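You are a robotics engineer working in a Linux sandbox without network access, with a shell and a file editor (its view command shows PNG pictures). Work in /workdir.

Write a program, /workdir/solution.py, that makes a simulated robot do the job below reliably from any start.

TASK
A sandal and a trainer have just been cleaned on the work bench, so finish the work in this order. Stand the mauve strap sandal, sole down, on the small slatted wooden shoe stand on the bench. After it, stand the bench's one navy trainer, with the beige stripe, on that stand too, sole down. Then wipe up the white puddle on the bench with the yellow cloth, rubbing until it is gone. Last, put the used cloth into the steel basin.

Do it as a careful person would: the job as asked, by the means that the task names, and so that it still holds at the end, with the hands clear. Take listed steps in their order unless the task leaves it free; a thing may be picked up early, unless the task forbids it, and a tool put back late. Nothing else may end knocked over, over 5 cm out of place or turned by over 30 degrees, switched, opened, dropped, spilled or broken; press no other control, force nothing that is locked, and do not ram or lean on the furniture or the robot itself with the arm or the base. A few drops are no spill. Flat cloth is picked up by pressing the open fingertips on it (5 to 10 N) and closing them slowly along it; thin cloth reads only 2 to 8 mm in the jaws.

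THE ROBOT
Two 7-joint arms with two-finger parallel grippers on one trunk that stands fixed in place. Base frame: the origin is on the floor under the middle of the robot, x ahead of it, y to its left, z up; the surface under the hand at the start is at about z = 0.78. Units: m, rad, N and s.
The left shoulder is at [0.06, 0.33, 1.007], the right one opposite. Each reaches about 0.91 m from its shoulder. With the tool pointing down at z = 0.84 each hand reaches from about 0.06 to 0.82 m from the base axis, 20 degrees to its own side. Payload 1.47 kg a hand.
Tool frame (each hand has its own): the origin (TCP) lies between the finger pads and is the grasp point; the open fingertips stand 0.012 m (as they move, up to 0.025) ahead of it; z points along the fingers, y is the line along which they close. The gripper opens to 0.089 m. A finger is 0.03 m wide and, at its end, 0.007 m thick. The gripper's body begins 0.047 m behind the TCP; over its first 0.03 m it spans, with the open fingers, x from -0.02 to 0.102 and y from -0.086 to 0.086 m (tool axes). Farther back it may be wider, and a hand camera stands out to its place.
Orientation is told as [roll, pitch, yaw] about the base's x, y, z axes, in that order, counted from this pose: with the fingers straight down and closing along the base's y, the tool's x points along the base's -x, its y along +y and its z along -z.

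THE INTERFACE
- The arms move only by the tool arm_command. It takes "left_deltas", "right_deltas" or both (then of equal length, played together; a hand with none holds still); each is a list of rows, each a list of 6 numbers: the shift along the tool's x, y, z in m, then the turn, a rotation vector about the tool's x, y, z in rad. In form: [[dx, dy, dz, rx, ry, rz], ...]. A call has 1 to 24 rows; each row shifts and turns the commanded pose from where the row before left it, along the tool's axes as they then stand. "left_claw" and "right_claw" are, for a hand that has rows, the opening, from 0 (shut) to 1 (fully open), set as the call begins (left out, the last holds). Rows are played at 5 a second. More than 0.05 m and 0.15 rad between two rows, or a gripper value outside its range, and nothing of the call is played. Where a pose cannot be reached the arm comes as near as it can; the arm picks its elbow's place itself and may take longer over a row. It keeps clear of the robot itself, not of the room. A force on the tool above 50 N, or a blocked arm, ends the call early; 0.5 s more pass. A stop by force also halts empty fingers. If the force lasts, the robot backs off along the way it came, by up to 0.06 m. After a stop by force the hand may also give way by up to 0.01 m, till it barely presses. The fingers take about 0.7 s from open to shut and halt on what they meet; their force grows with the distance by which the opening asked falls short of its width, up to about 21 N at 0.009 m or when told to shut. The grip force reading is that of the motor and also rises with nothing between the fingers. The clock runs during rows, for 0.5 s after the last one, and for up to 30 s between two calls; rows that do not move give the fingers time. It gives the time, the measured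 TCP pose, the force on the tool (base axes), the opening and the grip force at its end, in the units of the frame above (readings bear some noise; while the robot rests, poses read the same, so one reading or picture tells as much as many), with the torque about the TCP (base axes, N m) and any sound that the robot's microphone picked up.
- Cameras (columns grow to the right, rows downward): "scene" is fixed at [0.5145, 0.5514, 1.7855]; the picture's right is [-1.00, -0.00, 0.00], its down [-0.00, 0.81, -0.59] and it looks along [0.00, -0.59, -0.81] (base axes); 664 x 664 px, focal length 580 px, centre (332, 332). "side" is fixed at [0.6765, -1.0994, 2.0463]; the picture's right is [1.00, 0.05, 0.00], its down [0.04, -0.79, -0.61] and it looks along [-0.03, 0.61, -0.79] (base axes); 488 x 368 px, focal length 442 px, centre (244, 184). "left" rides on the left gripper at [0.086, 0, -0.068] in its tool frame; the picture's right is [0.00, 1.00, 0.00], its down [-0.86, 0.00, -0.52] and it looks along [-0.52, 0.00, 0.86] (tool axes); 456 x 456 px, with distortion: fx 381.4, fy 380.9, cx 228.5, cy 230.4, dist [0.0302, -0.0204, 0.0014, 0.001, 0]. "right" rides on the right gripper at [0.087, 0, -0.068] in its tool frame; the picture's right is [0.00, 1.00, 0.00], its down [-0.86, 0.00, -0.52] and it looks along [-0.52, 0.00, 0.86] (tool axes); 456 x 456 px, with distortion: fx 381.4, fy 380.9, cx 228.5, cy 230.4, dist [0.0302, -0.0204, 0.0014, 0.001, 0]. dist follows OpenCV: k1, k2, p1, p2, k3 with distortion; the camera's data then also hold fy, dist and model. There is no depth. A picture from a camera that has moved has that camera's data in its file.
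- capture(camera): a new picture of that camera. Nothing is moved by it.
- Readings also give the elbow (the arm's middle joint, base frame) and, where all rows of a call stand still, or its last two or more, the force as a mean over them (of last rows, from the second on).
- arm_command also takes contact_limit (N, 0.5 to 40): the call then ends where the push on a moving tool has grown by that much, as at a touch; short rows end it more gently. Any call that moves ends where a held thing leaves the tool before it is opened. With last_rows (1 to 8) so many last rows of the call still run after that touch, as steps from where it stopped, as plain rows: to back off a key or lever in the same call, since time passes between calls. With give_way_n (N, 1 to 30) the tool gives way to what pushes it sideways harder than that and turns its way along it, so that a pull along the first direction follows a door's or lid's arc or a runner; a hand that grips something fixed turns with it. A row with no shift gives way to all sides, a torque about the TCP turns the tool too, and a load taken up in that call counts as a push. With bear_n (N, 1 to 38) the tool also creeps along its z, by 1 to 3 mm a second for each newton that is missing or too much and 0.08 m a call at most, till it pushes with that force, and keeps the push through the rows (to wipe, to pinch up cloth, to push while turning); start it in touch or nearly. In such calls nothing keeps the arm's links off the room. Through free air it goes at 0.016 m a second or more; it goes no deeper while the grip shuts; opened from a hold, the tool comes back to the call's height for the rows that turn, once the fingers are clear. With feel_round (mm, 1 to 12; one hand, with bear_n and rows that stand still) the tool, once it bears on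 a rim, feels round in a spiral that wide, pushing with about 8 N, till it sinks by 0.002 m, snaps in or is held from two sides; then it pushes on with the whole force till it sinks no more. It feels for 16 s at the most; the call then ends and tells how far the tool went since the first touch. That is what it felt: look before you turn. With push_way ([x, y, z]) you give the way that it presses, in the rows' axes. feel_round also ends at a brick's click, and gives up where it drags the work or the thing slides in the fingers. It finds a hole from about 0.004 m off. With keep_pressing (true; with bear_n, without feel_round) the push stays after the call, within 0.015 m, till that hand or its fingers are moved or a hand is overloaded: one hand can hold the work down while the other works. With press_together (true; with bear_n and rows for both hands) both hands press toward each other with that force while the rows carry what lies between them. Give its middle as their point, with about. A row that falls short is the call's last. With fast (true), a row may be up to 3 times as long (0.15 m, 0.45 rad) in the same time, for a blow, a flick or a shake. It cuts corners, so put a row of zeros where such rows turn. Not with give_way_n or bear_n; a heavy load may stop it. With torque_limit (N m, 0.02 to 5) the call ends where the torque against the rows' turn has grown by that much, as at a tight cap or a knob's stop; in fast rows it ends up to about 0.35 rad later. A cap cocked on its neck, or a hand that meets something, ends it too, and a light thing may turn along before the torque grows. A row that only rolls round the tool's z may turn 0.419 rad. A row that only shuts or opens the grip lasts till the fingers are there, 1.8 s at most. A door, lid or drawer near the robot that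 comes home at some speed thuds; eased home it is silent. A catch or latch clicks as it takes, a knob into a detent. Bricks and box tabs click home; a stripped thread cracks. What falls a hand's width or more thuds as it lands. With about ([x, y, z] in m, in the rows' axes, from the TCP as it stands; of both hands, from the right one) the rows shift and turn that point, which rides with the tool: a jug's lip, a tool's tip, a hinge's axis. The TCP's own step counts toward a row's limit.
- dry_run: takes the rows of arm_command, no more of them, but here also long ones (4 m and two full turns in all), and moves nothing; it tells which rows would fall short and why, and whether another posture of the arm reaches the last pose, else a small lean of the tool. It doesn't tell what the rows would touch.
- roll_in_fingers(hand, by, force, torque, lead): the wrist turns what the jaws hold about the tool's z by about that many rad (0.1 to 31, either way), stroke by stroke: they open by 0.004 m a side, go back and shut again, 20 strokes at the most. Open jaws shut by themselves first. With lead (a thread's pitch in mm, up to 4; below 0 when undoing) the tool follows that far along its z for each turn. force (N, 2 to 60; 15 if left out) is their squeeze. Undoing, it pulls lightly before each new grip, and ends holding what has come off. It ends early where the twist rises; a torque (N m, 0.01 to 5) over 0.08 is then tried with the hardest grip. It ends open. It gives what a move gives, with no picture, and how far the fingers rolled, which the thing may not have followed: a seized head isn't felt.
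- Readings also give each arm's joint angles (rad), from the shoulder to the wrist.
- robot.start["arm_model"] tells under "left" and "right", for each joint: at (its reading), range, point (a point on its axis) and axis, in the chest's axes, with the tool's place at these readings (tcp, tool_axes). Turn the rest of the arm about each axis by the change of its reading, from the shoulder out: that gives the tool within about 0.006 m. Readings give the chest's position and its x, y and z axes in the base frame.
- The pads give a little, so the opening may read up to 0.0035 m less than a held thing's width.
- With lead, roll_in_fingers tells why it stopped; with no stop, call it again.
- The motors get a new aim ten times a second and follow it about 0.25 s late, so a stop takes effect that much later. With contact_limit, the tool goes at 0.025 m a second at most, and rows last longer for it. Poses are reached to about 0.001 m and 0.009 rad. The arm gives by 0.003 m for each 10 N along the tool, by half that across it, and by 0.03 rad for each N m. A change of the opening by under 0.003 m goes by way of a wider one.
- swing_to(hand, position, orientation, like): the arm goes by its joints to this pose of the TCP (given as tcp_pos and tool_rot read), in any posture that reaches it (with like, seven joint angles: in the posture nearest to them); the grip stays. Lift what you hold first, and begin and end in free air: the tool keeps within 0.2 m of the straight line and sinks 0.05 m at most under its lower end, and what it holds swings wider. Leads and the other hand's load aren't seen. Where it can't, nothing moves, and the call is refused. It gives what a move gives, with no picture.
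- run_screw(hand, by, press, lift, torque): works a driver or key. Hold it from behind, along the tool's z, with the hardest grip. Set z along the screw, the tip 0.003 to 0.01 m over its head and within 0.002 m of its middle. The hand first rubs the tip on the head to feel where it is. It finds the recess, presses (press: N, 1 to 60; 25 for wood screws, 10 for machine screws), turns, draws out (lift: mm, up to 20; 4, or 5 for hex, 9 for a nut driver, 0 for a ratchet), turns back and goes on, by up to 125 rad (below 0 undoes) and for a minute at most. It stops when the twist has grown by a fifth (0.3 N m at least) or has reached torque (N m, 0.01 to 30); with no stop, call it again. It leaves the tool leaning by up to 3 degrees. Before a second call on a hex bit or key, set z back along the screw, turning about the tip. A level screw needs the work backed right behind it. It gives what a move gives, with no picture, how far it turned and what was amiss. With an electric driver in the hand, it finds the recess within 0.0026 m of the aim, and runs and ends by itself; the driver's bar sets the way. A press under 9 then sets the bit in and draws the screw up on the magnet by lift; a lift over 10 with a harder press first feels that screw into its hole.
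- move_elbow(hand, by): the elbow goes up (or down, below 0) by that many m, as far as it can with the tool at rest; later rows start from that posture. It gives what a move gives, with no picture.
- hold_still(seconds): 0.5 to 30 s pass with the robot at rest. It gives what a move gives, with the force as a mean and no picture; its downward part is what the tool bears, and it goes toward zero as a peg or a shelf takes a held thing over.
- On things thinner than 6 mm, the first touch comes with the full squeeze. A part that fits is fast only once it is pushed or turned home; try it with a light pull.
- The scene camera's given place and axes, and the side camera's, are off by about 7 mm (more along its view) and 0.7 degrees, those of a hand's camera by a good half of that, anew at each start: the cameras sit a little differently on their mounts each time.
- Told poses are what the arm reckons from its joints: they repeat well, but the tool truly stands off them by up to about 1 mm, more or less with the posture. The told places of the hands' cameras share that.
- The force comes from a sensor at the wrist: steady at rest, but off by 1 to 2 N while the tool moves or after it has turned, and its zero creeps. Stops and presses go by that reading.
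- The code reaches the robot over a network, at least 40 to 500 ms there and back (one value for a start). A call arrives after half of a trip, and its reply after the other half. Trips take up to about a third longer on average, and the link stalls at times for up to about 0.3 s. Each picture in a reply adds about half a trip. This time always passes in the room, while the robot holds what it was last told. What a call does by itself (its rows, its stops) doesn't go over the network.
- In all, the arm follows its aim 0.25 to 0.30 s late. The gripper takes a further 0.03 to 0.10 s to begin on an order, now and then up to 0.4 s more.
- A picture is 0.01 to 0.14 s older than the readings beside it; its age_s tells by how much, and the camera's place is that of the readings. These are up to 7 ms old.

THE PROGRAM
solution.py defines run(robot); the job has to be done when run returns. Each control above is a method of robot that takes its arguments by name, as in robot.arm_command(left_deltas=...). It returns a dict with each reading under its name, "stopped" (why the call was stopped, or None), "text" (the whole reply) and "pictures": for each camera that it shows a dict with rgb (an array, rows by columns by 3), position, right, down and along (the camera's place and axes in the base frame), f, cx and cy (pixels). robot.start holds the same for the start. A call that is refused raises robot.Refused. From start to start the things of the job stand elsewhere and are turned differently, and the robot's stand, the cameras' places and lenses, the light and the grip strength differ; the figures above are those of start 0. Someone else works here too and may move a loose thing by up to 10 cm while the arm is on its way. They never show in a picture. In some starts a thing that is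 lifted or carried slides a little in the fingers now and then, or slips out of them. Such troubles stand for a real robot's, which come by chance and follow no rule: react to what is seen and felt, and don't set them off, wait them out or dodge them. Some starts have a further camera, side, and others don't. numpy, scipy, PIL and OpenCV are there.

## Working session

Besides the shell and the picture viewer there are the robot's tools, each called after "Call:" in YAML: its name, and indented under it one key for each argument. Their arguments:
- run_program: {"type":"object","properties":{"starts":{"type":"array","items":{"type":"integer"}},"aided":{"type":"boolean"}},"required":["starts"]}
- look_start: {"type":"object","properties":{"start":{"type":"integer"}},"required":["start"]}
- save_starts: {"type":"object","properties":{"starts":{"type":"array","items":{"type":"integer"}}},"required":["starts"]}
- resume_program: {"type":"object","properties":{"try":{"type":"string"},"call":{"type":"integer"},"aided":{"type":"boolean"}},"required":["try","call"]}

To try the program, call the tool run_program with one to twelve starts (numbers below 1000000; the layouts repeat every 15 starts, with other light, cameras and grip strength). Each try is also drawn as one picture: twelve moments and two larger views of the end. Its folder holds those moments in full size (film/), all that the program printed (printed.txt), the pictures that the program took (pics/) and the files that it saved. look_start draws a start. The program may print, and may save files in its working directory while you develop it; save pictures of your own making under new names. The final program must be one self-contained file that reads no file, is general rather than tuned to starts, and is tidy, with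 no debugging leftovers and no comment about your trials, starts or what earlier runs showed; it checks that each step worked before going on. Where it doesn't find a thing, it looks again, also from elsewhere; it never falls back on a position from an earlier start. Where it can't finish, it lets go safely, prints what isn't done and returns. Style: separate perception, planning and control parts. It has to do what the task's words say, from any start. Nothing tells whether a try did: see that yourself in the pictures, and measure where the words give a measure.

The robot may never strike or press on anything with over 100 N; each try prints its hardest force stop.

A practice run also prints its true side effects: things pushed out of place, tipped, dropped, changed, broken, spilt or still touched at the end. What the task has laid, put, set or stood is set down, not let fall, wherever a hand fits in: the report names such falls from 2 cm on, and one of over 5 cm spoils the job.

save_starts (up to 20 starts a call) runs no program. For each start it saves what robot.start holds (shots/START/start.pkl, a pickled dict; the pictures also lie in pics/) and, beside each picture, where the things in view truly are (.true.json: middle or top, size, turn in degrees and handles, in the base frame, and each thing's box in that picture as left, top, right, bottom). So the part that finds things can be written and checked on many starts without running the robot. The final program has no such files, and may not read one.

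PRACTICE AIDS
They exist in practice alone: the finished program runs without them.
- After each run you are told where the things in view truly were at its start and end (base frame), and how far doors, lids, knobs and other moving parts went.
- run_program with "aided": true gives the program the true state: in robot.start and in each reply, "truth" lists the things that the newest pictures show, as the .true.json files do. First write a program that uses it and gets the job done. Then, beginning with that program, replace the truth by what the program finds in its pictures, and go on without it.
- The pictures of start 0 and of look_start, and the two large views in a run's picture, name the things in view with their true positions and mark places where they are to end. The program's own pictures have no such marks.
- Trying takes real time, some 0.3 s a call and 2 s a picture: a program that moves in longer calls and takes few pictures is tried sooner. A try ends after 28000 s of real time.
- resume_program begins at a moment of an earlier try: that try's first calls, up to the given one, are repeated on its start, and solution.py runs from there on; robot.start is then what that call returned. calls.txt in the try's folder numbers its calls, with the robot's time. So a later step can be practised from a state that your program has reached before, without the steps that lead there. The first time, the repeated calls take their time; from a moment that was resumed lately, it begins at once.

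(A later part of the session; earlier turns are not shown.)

View /workdir/view/m.png

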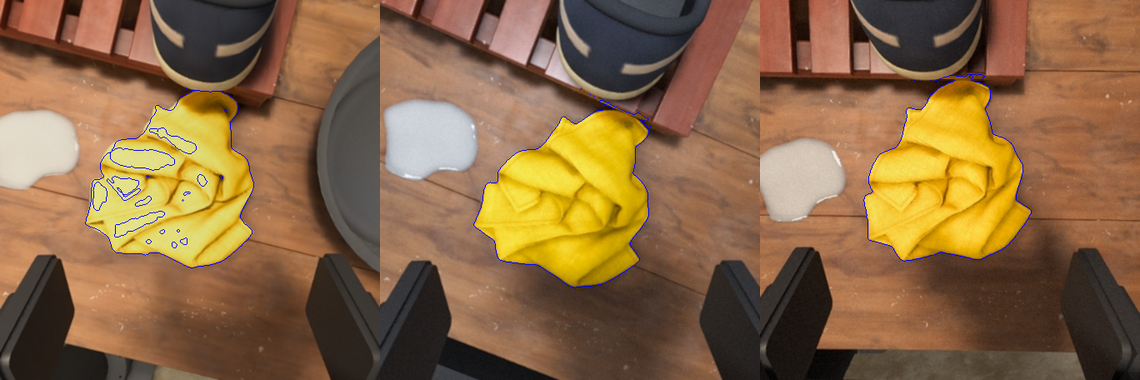

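```bash
cd /workdir && wc -l src/*.py && cat src/00_head.py src/10_models.py
```

```text
  100 src/00_head.py
  135 src/10_models.py
  388 src/20_perception.py
  342 src/30_planning.py
  105 src/40_control.py
  397 src/50_job.py
 1467 total
"""Stand the sandal and the trainer on the shoe stand, wipe up the puddle, put the cloth in the basin.

The parts, in order: geometry, models of the things, perception, planning, control, the job.
Units are m, rad, N and s, in the robot's base frame unless said otherwise.
"""
from collections import Counter
from contextlib import suppress
from dataclasses import dataclass, replace
from functools import partial
from itertools import product

import cv2
import numpy as np
from scipy.spatial import cKDTree
from scipy.spatial.transform import Rotation

BENCH_Z = 0.78
HANDS = ("left", "right")
SHOULDER = {"left": np.array([0.06, 0.33, 1.007]), "right": np.array([0.06, -0.33, 1.007])}
WORK_AREA = ((0.15, 1.1), (-0.9, 0.9))
UP = np.array([0.0, 0.0, 1.0])


class GiveUp(Exception):
    """A step cannot be finished."""


# ======================================================================== geometry

def wrap(angle):
    return (angle + np.pi) % (2 * np.pi) - np.pi


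def turn(vector):
    return Rotation.from_rotvec(vector).as_matrix()


def level(heading):
    return np.array([np.cos(heading), np.sin(heading), 0.0])


def bearing(vector):
    return float(np.arctan2(vector[1], vector[0]))


@dataclass(frozen=True)
class Pose:
    """A frame: its origin p, and its axes as the columns of R."""
    p: np.ndarray
    R: np.ndarray

    def __matmul__(self, other):
        return Pose(self.p + self.R @ other.p, self.R @ other.R)

    def inverse(self):
        return Pose(-self.R.T @ self.p, self.R.T)

    def out(self, points):
        return np.asarray(points) @ self.R.T + self.p

    def into(self, points):
        return (np.asarray(points) - self.p) @ self.R

    def shifted(self, shift):
        return Pose(self.p + shift, self.R)

    def at_height(self, z):
        return Pose(np.array([self.p[0], self.p[1], z]), self.R)

    @property
    def heading(self):
        return bearing(self.R[:, 0])


def upright(position, heading=0.0):
    return Pose(np.array(position, float), turn(heading * UP))


def tool_axes(heading, lean=0.0, toward=None):
    """Tool x along `heading`, the fingers leaning from straight down toward the heading `toward`."""
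    swing = lean * level((heading if toward is None else toward) - np.pi / 2)
    return turn(swing) @ turn(heading * UP) @ np.diag([1.0, -1.0, -1.0])


def swing_and_heading(axes):
    """Split tool axes into the lean from straight down (a rotation vector) and the heading."""
    normal = np.cross(-UP, axes[:, 2])
    size = np.linalg.norm(normal)
    swing = normal * np.arctan2(size, -axes[2, 2]) / max(size, 1e-9)
    return swing, bearing(turn(-swing) @ axes[:, 0])


def box(x, y, z):
    return np.array(list(product(x, y, z)), float)


def ring(radius, z, count=28):
    angles = np.linspace(0, 2 * np.pi, count, endpoint=False)
    return np.c_[radius * np.cos(angles), radius * np.sin(angles), np.full(count, z)]


# ======================================================================== models of the things
#
# A thing's frame has its origin under its middle, z up and x along it (a shoe's toe is at +x).
# Its shape is a list of convex pieces, each with the look it has in a picture.

@dataclass(frozen=True, eq=False)
class Thing:
    """`mark` is the thing's own colour. A sighting needs `least_mark` and `least_match` to be
    believed, and `good_match` to be acted on. `headings` are the turns from which a search begins."""
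    name: str
    size: tuple
    pieces: list
    mark: str
    least_mark: float
    least_match: float
    good_match: float
    headings: tuple


def loft(sections):
    """Convex pieces between successive cross-sections."""
    return [np.vstack(pair) for pair in zip(sections, sections[1:])]


def section(x, *levels):
    """A cross-section at x, from (half width, height) pairs."""
    return np.array([(x, side * width, z) for width, z in levels for side in (-1, 1)])


def arch(x_from, x_to, path):
    return loft([np.array([(x_from, y, z), (x_to, y, z)]) for y, z in path])


SOLE_OUTLINE = [(-0.122, 0.004), (-0.112, 0.019), (-0.097, 0.029), (-0.075, 0.034), (-0.015, 0.035),
                (0.040, 0.044), (0.062, 0.044), (0.092, 0.034), (0.112, 0.019), (0.122, 0.004)]
TOE_STRAP = [(-0.047, 0.008), (-0.045, 0.030), (-0.022, 0.044), (0.022, 0.046), (0.045, 0.032), (0.047, 0.008)]
INSTEP_STRAP = [(-0.037, 0.024), (-0.034, 0.055), (-0.014, 0.080), (0.016, 0.089), (0.040, 0.072), (0.039, 0.024)]
CREASED_INSTEP_STRAP = [(-0.037, 0.024), (-0.036, 0.042), (0.036, 0.042), (0.037, 0.024)]
HEEL_STRAP = [(-0.040, -0.039), (-0.095, -0.033), (-0.120, -0.013), (-0.120, 0.016), (-0.095, 0.036), (-0.040, 0.040)]


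def sandal_pieces(instep_strap):
    footbed = loft([section(x, (width, 0.014), (width, 0.017)) for x, width in SOLE_OUTLINE])
    straps = arch(0.039, 0.071, TOE_STRAP) + arch(-0.037, -0.006, instep_strap) \
        + loft([np.array([(x, y, 0.027), (x, y, 0.049)]) for x, y in HEEL_STRAP])
    return [("footbed", piece) for piece in footbed] + [("strap", piece) for piece in straps]


SANDAL = Thing("sandal", (0.244, 0.096, 0.09), sandal_pieces(INSTEP_STRAP),
               "mauve", 0.2, 0.4, 0.73, tuple(np.arange(12) * np.pi / 6))
# The instep strap stays folded once it has been pinched.
CREASED_SANDAL = replace(SANDAL, pieces=sandal_pieces(CREASED_INSTEP_STRAP))

# x, then the upper's half width and height at the welt, at its shoulder and at its top
TRAINER_SECTIONS = [(-0.123, 0.022, 0.026, 0.016, 0.060, 0.004, 0.088),
                    (-0.106, 0.036, 0.032, 0.030, 0.060, 0.026, 0.104),
                    (-0.086, 0.037, 0.031, 0.038, 0.060, 0.040, 0.086),
                    (-0.019, 0.038, 0.026, 0.033, 0.059, 0.020, 0.095),
                    (0.036, 0.042, 0.028, 0.037, 0.050, 0.010, 0.078),
                    (0.072, 0.043, 0.028, 0.038, 0.043, 0.015, 0.060),
                    (0.109, 0.031, 0.026, 0.028, 0.035, 0.010, 0.046),
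                    (0.123, 0.014, 0.030, 0.012, 0.036, 0.004, 0.036)]

TRAINER = Thing(
    "trainer", (0.259, 0.091, 0.11),
    [("upper", piece) for piece in loft([section(row[0], row[1:3], row[3:5], row[5:7]) for row in TRAINER_SECTIONS])],
    "navy", 0.15, 0.4, 0.63, tuple(np.arange(12) * np.pi / 6))

STAND = Thing(
    "shoe stand", (0.43, 0.26, 0.066),
    [("slats", box((-0.215, 0.215), (-0.13, 0.13), (0.054, 0.066)))]
    + [("slats", box((-0.21, 0.21), (y - 0.011, y + 0.011), (0.03, 0.054))) for y in (-0.115, 0.115)],
    "red", 0.3, 0.2, 0.28, tuple(np.arange(6) * np.pi / 6))

BASIN_RADIUS = 0.122
BASIN = Thing("basin", (0.244, 0.244, 0.078), [("steel", ring(BASIN_RADIUS, 0.078))], "grey", 0.6, 0.4, 0.85, (0.0,))


def standing(z, pose):
    return upright((*pose.p[:2], z), pose.heading)


def propped(shoe, stand, pose):
    """The pose of a shoe that lies about here, with one end on the stand's edge and the other on the bench."""
    local = stand.into(pose.p)[:2]
    beyond = np.abs(local) - np.array(STAND.size[:2]) / 2
    axis = np.argmax(beyond)
    outward = np.sign(local[axis]) * stand.R[:, axis]
    flat = standing(BENCH_Z, pose)
    extent = np.linalg.norm((outward @ flat.R)[:2] * shoe.size[:2]) / 2 - 0.01
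    overhang = np.clip(beyond[axis], 0, extent - 0.01)
    tilt = np.arcsin(min(STAND.size[2] / (extent + 1.06 * overhang), 0.65))
    return Pose(flat.p + (overhang - beyond[axis]) * outward + extent * np.sin(tilt) * UP,
                turn(tilt * np.cross(UP, outward)) @ flat.R)


FULL_OPENING = 0.0887
UPPER_ARM, FOREARM, FOREARM_CRANK = 0.2977, 0.3512, 0.2225
WRIST_BEHIND_TCP, WRIST_OFFSET = 0.247, 0.076
GRIPPER_BODY = [np.vstack([box((-0.022, 0.022), (-0.06, 0.0, 0.06), (-0.047, -0.07, -0.095)), ring(0.046, -0.12, 8)]),
                np.vstack([ring(0.046, z, 8) for z in (-0.12, -0.17, -0.22, -0.29)]),
                box((-0.062, -0.03), (-0.025, 0.025), (-0.13, -0.085)),
                box((0.07, 0.11), (-0.022, 0.022), (-0.10, -0.056))]


def fingertip_length(width):
    """How far the fingertips stand ahead of the TCP; they swing forward as they close."""
    return 0.025 - 0.013 * (width / FULL_OPENING) ** 2


def finger_pieces(width):
    """The fingers and their knuckles, in the tool frame."""
    inner, tip = width / 2, fingertip_length(width)
    pieces = []
    for side in (-1, 1):
        pieces.append(np.vstack([box((-0.016, 0.016), (side * inner, side * (inner + 0.007)), (tip,)),
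                                 box((-0.016, 0.016), (side * inner, side * (inner + 0.014)), (tip - 0.035,))]))
        pieces.append(np.vstack([box((-0.018, 0.018), (side * inner, side * (inner + 0.02)), (tip - 0.03,)),
                                 box((-0.018, 0.018), (side * inner, side * (inner + 0.041)), (-0.05, -0.077))]))
    return pieces


def wrist_point(hand, tool):
    along = tool.R[:, 2]
    behind = tool.p - WRIST_BEHIND_TCP * along
    outward = level(bearing(behind - SHOULDER[hand]))
    outward -= (outward @ along) * along
    return behind - WRIST_OFFSET * outward / np.linalg.norm(outward)


def arm_pieces(hand, tool, elbow):
    joints = [SHOULDER[hand] - 0.3 * UP, SHOULDER[hand], elbow, wrist_point(hand, tool), tool.out((0, 0, -WRIST_BEHIND_TCP))]
    cube = box(*[(-0.055, 0.055)] * 3)
    return [np.vstack([a + cube, b + cube]) for a, b in zip(joints, joints[1:])]
```

```bash
cd /workdir && cat src/20_perception.py
```

```text
# ======================================================================== perception

def soft(*tests):
    """+1 where all tests clearly hold, -1 where one clearly fails."""
    return np.clip(np.minimum.reduce(tests), -1, 1).astype(np.float32)


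def colour_maps(rgb):
    """How much each pixel looks like each material. Colours are taken relative to the
    bench's wood, which cancels the camera's exposure and colour cast."""
    logs = np.log(cv2.GaussianBlur(rgb.astype(np.float32), (0, 0), 0.8) + 8)
    shades = np.dstack([logs[..., 0] - logs[..., 1], logs[..., 2] - logs[..., 1], logs.mean(axis=2)])
    hue, saturation, value = cv2.split(cv2.cvtColor(rgb, cv2.COLOR_RGB2HSV))
    wood = (hue > 7) & (hue < 19) & (saturation > 70) & (value > 50)
    wood_shade = np.median(shades[wood], axis=0) if wood.mean() > 0.02 else (0.33, -0.30, 4.65)
    redder, bluer, lighter = np.moveaxis(shades - wood_shade, 2, 0)
    cool = 1.56 * bluer - 1.72 * redder
    pink = 0.74 * bluer + 0.67 * redder
    maps = {"grey": soft((cool - 0.45) / 0.2, (1.8 - cool) / 0.2),
            "mauve": soft((pink - 0.12) / 0.05, (cool - 0.25) / 0.15, (1.15 - cool) / 0.15),
            "red": soft((pink - 0.09) / 0.04, (0.3 - cool) / 0.15, (bluer + 0.2) / 0.1),
            "navy": soft((cool - 1.14) / 0.08, (1.8 - cool) / 0.2, (0.3 - lighter) / 0.2, (pink + 0.04) / 0.04),
            "yellow": soft((0.4 * np.clip(lighter - 0.25, 0, 0.7) - 0.3 - bluer) / 0.15, (0.15 - redder) / 0.1,
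                           (-0.3 - bluer - redder) / 0.1),
            "white": soft((cool - 0.55) / 0.2, (0.1 - pink) / 0.05, (lighter - 0.1) / 0.15),
            "wood": soft((0.4 - abs(cool)) / 0.15, (0.09 - abs(pink)) / 0.04)}
    not_wood = np.maximum(maps["grey"], maps["mauve"])
    maps["strap"] = 0.4 * not_wood + 0.6 * maps["mauve"]
    maps["footbed"] = 0.6 * not_wood + 0.4 * np.minimum(maps["grey"], -maps["mauve"])
    maps["upper"] = np.minimum(soft((cool - 0.6) / 0.2, (1.8 - cool) / 0.2, (0.4 - lighter) / 0.2),
                               0.75 + 0.25 * maps["navy"])
    maps["slats"] = np.maximum(maps["red"], 0) - 0.7 * np.maximum(maps["wood"], 0)
    maps["steel"] = maps["grey"]
    maps["pallor"] = cool.astype(np.float32)
    return maps


@dataclass(frozen=True)
class Camera:
    pose: Pose
    focal: np.ndarray
    centre: np.ndarray
    distortion: tuple

    @staticmethod
    def of(picture):
        axes = np.column_stack([picture["right"], picture["down"], picture["along"]])
        return Camera(Pose(np.array(picture["position"], float), axes),
                      np.array([picture["f"], picture.get("fy", picture["f"])]),
                      np.array([picture["cx"], picture["cy"]]), tuple(picture.get("dist", np.zeros(5))))

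    def shifted(self, shift):
        return replace(self, pose=self.pose.shifted(shift))

    def project(self, points):
        return self.pixels(self.pose.into(points))

    def pixels(self, local):
        depth = np.maximum(local[..., 2], 0.01)
        x, y = local[..., 0] / depth, local[..., 1] / depth
        k1, k2, p1, p2, k3 = self.distortion
        r2 = np.minimum(x * x + y * y, 1.0)
        gain = 1 + r2 * (k1 + r2 * (k2 + r2 * k3))
        bent = np.stack([x * gain + 2 * p1 * x * y + p2 * (r2 + 2 * x * x),
                         y * gain + 2 * p2 * x * y + p1 * (r2 + 2 * y * y)], axis=-1)
        return np.clip(bent * self.focal + self.centre, -4000, 4000)


def paint(canvas, pixels, value):
    hull = cv2.convexHull(np.round(pixels * 16).astype(np.int32))
    cv2.fillConvexPoly(canvas, hull, value, cv2.LINE_8, 4)


def clear_of(pieces, camera, shape):
    """A mask of the picture that is 1 where none of the convex pieces is in the way."""
    hidden = np.zeros(shape, np.uint8)
    for piece in pieces:
        if camera.pose.into(piece)[:, 2].max() > 0.02:
            paint(hidden, camera.project(piece), 1)
    return 1 - cv2.dilate(hidden, np.ones((9, 9), np.uint8))


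class View:
    """A picture as material maps, which are zero where the robot hides the scene."""

    def __init__(self, rgb, camera, robot_pieces):
        self.camera = camera
        self.clear = clear_of(robot_pieces, camera, rgb.shape[:2])
        self.maps = {name: values * self.clear for name, values in colour_maps(rgb).items()}
        self.maps["clear"] = self.clear.astype(np.float32)

    def sample(self, name, points):
        """A map's values at a 2-D grid of points in space."""
        pixels = self.camera.project(points).astype(np.float32)
        return cv2.remap(self.maps[name], pixels[..., 0], pixels[..., 1], cv2.INTER_LINEAR)

    def silhouette(self, thing, pose, margin=0):
        """The picture's window round a thing, and the mask of each look in it."""
        counts = np.cumsum([len(piece) for _, piece in thing.pieces])
        pixels = self.camera.project(pose.out(np.vstack([piece for _, piece in thing.pieces])))
        limit = self.clear.shape[::-1]
        low = np.clip(pixels.min(axis=0) - 1 - margin, 0, limit).astype(int)
        high = np.clip(pixels.max(axis=0) + 2 + margin, 0, limit).astype(int)
        if np.any(high <= low):
            return None, {}
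        looks = list(dict.fromkeys(look for look, _ in thing.pieces))
        labels = np.zeros((high - low)[::-1], np.uint8)
        for (look, _), corners in zip(thing.pieces, np.split(pixels - low, counts)):
            paint(labels, corners, looks.index(look) + 1)
        window = np.s_[low[1]:high[1], low[0]:high[0]]
        return window, {look: labels == index + 1 for index, look in enumerate(looks)}

    def share_hidden(self, points, pieces):
        """The share of the points that these convex pieces would hide."""
        columns, rows = np.clip(self.camera.project(points), 0, np.array(self.clear.shape[::-1]) - 1).astype(int).T
        return 1 - clear_of(pieces, self.camera, self.clear.shape)[rows, columns].mean()

    def pixel_area(self, point):
        return (np.linalg.norm(point - self.camera.pose.p) / self.camera.focal[0]) ** 2

    def evidence(self, thing, pose):
        """The area (pixels) that looks as the thing would at this pose, less the area that does not."""
        window, masks = self.silhouette(thing, pose)
        return sum(float(self.maps[look][window][mask].sum()) for look, mask in masks.items())


@dataclass(frozen=True)
class Sighting:
    """A fitted pose. `match` is how well the inside looks right (-1 to 1), `mark` the share with
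    the thing's own colour, `apart` the share of its border that looks different, and `seen`
    the share of it that is in view."""
    pose: Pose
    match: float
    mark: float
    apart: float
    seen: float

    @property
    def quality(self):
        return self.match * np.sqrt(self.apart)


def judge(thing, pose, view):
    border = max(3, int(0.012 / np.sqrt(view.pixel_area(pose.p))))
    window, masks = view.silhouette(thing, pose, border + 1)
    if window is None:
        return Sighting(pose, -1.0, 0.0, 0.0, 0.0)
    clear = view.clear[window] > 0
    whole = np.any(list(masks.values()), axis=0)
    inside = whole & clear
    rim = (cv2.dilate(whole.astype(np.uint8), np.ones((2 * border + 1,) * 2, np.uint8)) > 0) & ~whole & clear
    if inside.sum() < 50 or not rim.any():
        return Sighting(pose, -1.0, 0.0, 0.0, 0.0)
    alike = np.max([view.maps[look][window] for look in masks], axis=0)
    corners = view.camera.project(pose.out(np.vstack([piece for _, piece in thing.pieces])))
    framed = np.mean(np.all((corners >= 0) & (corners < view.clear.shape[::-1]), axis=1))
    return Sighting(pose, view.evidence(thing, pose) / inside.sum(),
                    float(np.mean(view.maps[thing.mark][window][inside] > 0)),
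                    float(np.mean(alike[rim] < 0.3)), framed * inside.sum() / whole.sum())


def fit(thing, pose, view, coarsest=0.016, finest=0.0005, rest=lambda pose: pose):
    """Slide and turn a thing, in ever smaller moves, till its outline suits the picture best.
    `rest` gives the pose in which it lies at each place."""
    pose = rest(pose)
    moves = [(level(pose.heading), 0.0), (level(pose.heading + np.pi / 2), 0.0)]
    if len(thing.headings) > 1:
        moves.append((np.zeros(3), 2 / thing.size[0]))
    best, scale = view.evidence(thing, rest(pose)), coarsest
    while scale >= finest:
        improved = False
        for (shift, angle), step in product(moves, (scale, -scale)):
            trial = Pose(pose.p + step * shift, turn(step * angle * UP) @ pose.R)
            value = view.evidence(thing, rest(trial))
            if value > best:
                pose, best, improved = trial, value, True
        if not improved:
            scale /= 2
    return rest(pose)


def plan_grid(x_range, y_range, z, cell):
    xs, ys = np.meshgrid(np.arange(*x_range, cell), np.arange(*y_range, cell), indexing="ij")
    return np.dstack([xs, ys, np.full_like(xs, z)])


def colour_spots(thing, view, count=4):
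    """Places in the work area where the thing's own colour stands out from what is round it."""
    cell = 0.005
    grid = plan_grid(*WORK_AREA, BENCH_Z + 0.7 * thing.size[2], cell)
    present = np.maximum(view.sample(thing.mark, grid), 0)
    spread = 0.22 * np.hypot(*thing.size[:2]) / cell
    bench = np.maximum(np.maximum(view.sample("wood", grid), view.sample("red", grid)), 0)
    standing_out = cv2.GaussianBlur(present, (0, 0), spread) - cv2.GaussianBlur(present, (0, 0), 2 * spread)
    standing_out *= cv2.GaussianBlur(bench, (0, 0), 2 * spread)
    spots = []
    for _ in range(count):
        index = np.unravel_index(np.argmax(standing_out), standing_out.shape)
        if standing_out[index] < 0.003:
            break
        spots.append(grid[index])
        standing_out[np.linalg.norm(grid - grid[index], axis=2) < 0.5 * thing.size[0]] = 0
    return spots


def is_sound(thing, sighting):
    """Whether a sighting can be believed. Gloss round a thing may blur its border, if its inside is convincing."""
    least_apart = 0.3 if sighting.match > 0.8 and thing is not BASIN else 0.55
    return sighting.match > thing.least_match and sighting.mark > thing.least_mark \
        and sighting.apart > least_apart and sighting.seen > 0.4


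def search(thing, view, rests_at, last_pose=None):
    """The best sighting of a thing, or None. It is first sought where it last was.
    `rests_at` gives the ways in which it may lie at a place."""
    def best_of(poses):
        sightings = [judge(thing, pose, view) for pose in poses]
        return max((s for s in sightings if is_sound(thing, s)), key=lambda s: s.quality * s.seen ** 0.25, default=None)

    poses = [] if last_pose is None else [fit(thing, last_pose, view, rest=rest) for rest in rests_at(last_pose.p)]
    nearby = best_of(poses)
    if nearby is not None and nearby.match > thing.good_match:
        return nearby
    for spot in colour_spots(thing, view):
        for rest in rests_at(spot):
            rough = [fit(thing, upright(spot, heading), view, 0.032, 0.016, rest) for heading in thing.headings]
            rough.sort(key=lambda pose: -view.evidence(thing, pose))
            poses += [fit(thing, pose, view, 0.008, 0.001, rest) for pose in rough[:3]]
    return best_of(poses)


CELL = 0.002


def grown(mask, cells):
    return cv2.dilate(mask.astype(np.uint8), np.ones((2 * cells + 1,) * 2, np.uint8)) > 0


def shrunk(mask, cells):
    return ~grown(~mask, cells)


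@dataclass(frozen=True)
class Patch:
    """A region of one colour: its points, how deep inside it each lies, and how much of its border is bare wood."""
    points: np.ndarray
    depths: np.ndarray
    on_wood: float

    @property
    def heart(self):
        return self.points[np.argmax(self.depths)]

    @property
    def area(self):
        return len(self.points) * CELL ** 2


def patches(view, name, z):
    """The regions that look like a material, as laid on the level z, the largest first."""
    grid = plan_grid(*WORK_AREA, z, CELL)
    mask = grown(shrunk(view.sample(name, grid) > 0, 1), 1)
    wood = np.maximum(view.sample("wood", grid), view.sample("red", grid)) > 0
    found = []
    for contour in cv2.findContours(mask.astype(np.uint8), cv2.RETR_EXTERNAL, cv2.CHAIN_APPROX_NONE)[0]:
        if cv2.contourArea(contour) * CELL ** 2 > 5e-4:
            region = cv2.drawContours(np.zeros(mask.shape, np.uint8), [contour], -1, 1, -1)
            depths = CELL * cv2.GaussianBlur(cv2.distanceTransform(region, cv2.DIST_L2, 5), (0, 0), 3)
            inside = mask & (region > 0)
            found.append(Patch(grid[inside], depths[inside], float(wood[grown(region, 4) & ~grown(region, 1)].mean())))
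    return sorted(found, key=lambda patch: -patch.area)


def find_cloth(view, z=BENCH_Z + 0.025):
    return next((patch for patch in patches(view, "yellow", z) if patch.area > 0.003), None)


def find_puddle(view, occupied):
    """The largest white patch that has bare bench round it and is not part of a known thing."""
    return next((patch for patch in patches(view, "white", BENCH_Z)
                 if 0.002 < patch.area < 0.03 and patch.on_wood > 0.6 and not occupied(patch.heart)), None)


class PuddleWatch:
    """Follows the wiping in the pictures of one fixed camera; even a thin film makes the wood paler."""

    def __init__(self, view, puddle, occupied):
        x, y, _ = puddle.points.mean(axis=0)
        self.grid = plan_grid((x - 0.12, x + 0.12), (y - 0.12, y + 0.12), BENCH_Z, CELL)
        self.first, self.first_seen = self.last, self.last_seen = self.read(view)
        wood, white, yellow = (view.sample(name, self.grid) > 0 for name in ("wood", "white", "yellow"))
        other_things = grown(shrunk(~(wood | white | yellow), 2), 6)
        wood &= ~occupied(self.grid)
        self.wet = (cKDTree(puddle.points).query(self.grid)[0] < 0.015) & ~other_things
        self.bare = shrunk(wood, 2)
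        self.bench = shrunk(wood | self.wet, 3)

    def read(self, view):
        seen = shrunk((view.sample("clear", self.grid) > 0.99) & (view.sample("yellow", self.grid) <= 0), 5)
        return cv2.GaussianBlur(view.sample("pallor", self.grid), (0, 0), 1.2), seen

    def traces(self, view):
        """Points that are still wet, have only come clean since the picture before, or cannot be seen."""
        now, seen = self.read(view)
        dry = self.bare & seen & self.first_seen
        if dry.sum() < 500:
            return self.grid[self.wet]
        now -= np.median((now - self.first)[dry])
        marks = seen & (dry & (now > self.first + 0.14) | self.wet & (now > 0.7)
                        | self.bench & self.last_seen & (self.last > now + 0.12))
        hidden = self.wet & ~(seen & self.last_seen)
        if hidden.sum() > 0.15 * self.wet.sum():
            marks |= hidden
        self.last, self.last_seen = now, seen
        return self.grid[shrunk(marks, 1)]


FINGER_OUTLINE = np.array([(0.015, 0.0515, -0.008), (0.015, 0.0515, 0.0115), (0.015, 0.0444, 0.0115),
                           (-0.015, 0.0444, 0.0115), (-0.015, 0.0444, -0.015)])


def mounting_error(brightness, camera):
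    """The shift (tool axes) of a hand camera from its told place that puts the open fingers' outline
    on the dark edges in `brightness`. `camera` is given in the tool frame."""
    points, normals = [], []
    for side in (-1, 1):
        outline = FINGER_OUTLINE * (1, side, 1)
        middle = camera.project(outline).mean(axis=0)
        for a, b in zip(outline, outline[1:]):
            ends = camera.project(np.array([a, b]))
            normal = np.array([ends[0, 1] - ends[1, 1], ends[1, 0] - ends[0, 0]])
            normal *= np.sign(normal @ (ends.mean(axis=0) - middle)) / np.linalg.norm(normal)
            points += list(np.linspace(a, b, 10)[2:-2])
            normals += [normal] * 6
    points, normals = np.array(points), np.array(normals)
    shift = np.zeros(3)
    for step, count, gap in ((0.0015, 11, 4.0), (0.0005, 4, 2.0), (0.0002, 3, 1.5)):
        shifts = shift + step * box(*[np.arange(-count, count + 1)] * 3)
        pixels = camera.project(points - shifts[:, None])
        outer, inner = (cv2.remap(brightness, (pixels + way * gap * normals).astype(np.float32), None,
                                  cv2.INTER_LINEAR, borderMode=cv2.BORDER_REPLICATE) for way in (1, -1))
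        shift = shifts[np.argmax(np.tanh(1.5 * (outer - inner)).sum(axis=1))]
    return shift


def robot_outline(rig, camera_name):
    """Convex pieces, in the base frame, of the robot's parts that this camera may have in view."""
    pieces = []
    for hand in HANDS:
        tool = rig.tool(hand)
        pieces += [tool.out(piece) for piece in finger_pieces(rig.width(hand))]
        if camera_name != hand:
            pieces += [tool.out(piece) for piece in GRIPPER_BODY]
        if camera_name not in HANDS:
            pieces += arm_pieces(hand, tool, rig.elbow(hand))
    return pieces


class Eyes:
    """Takes pictures, and corrects each camera's told place."""

    def __init__(self, robot, rig):
        self.robot, self.rig = robot, rig
        self.fixed = [name for name in ("scene", "side") if name in robot.start["pictures"]]
        self.bias = {name: np.zeros(3) for name in self.fixed}
        self.mount = {hand: np.zeros(3) for hand in HANDS}
        self.finger_pictures = {hand: [] for hand in HANDS}
        for hand in HANDS:
            if hand in robot.start["pictures"]:
                self.calibrate_hand(hand, robot.start["pictures"][hand])

    def calibrate_hand(self, hand, picture):
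        if self.rig.width(hand) > FULL_OPENING - 0.001 and len(self.finger_pictures[hand]) < 4:
            self.finger_pictures[hand].append(np.log(picture["rgb"][..., 0].astype(np.float32) + 8))
            camera = Camera.of(picture)
            camera = replace(camera, pose=self.rig.tool(hand).inverse() @ camera.pose)
            self.mount[hand] = mounting_error(np.mean(self.finger_pictures[hand], axis=0), camera)

    def look(self, name):
        picture = self.robot.capture(camera=name)["pictures"][name]
        if name in HANDS:
            self.calibrate_hand(name, picture)
            shift = self.rig.tool(name).R @ self.mount[name]
        else:
            shift = self.bias[name]
        return View(picture["rgb"], Camera.of(picture).shifted(shift), robot_outline(self.rig, name))
```

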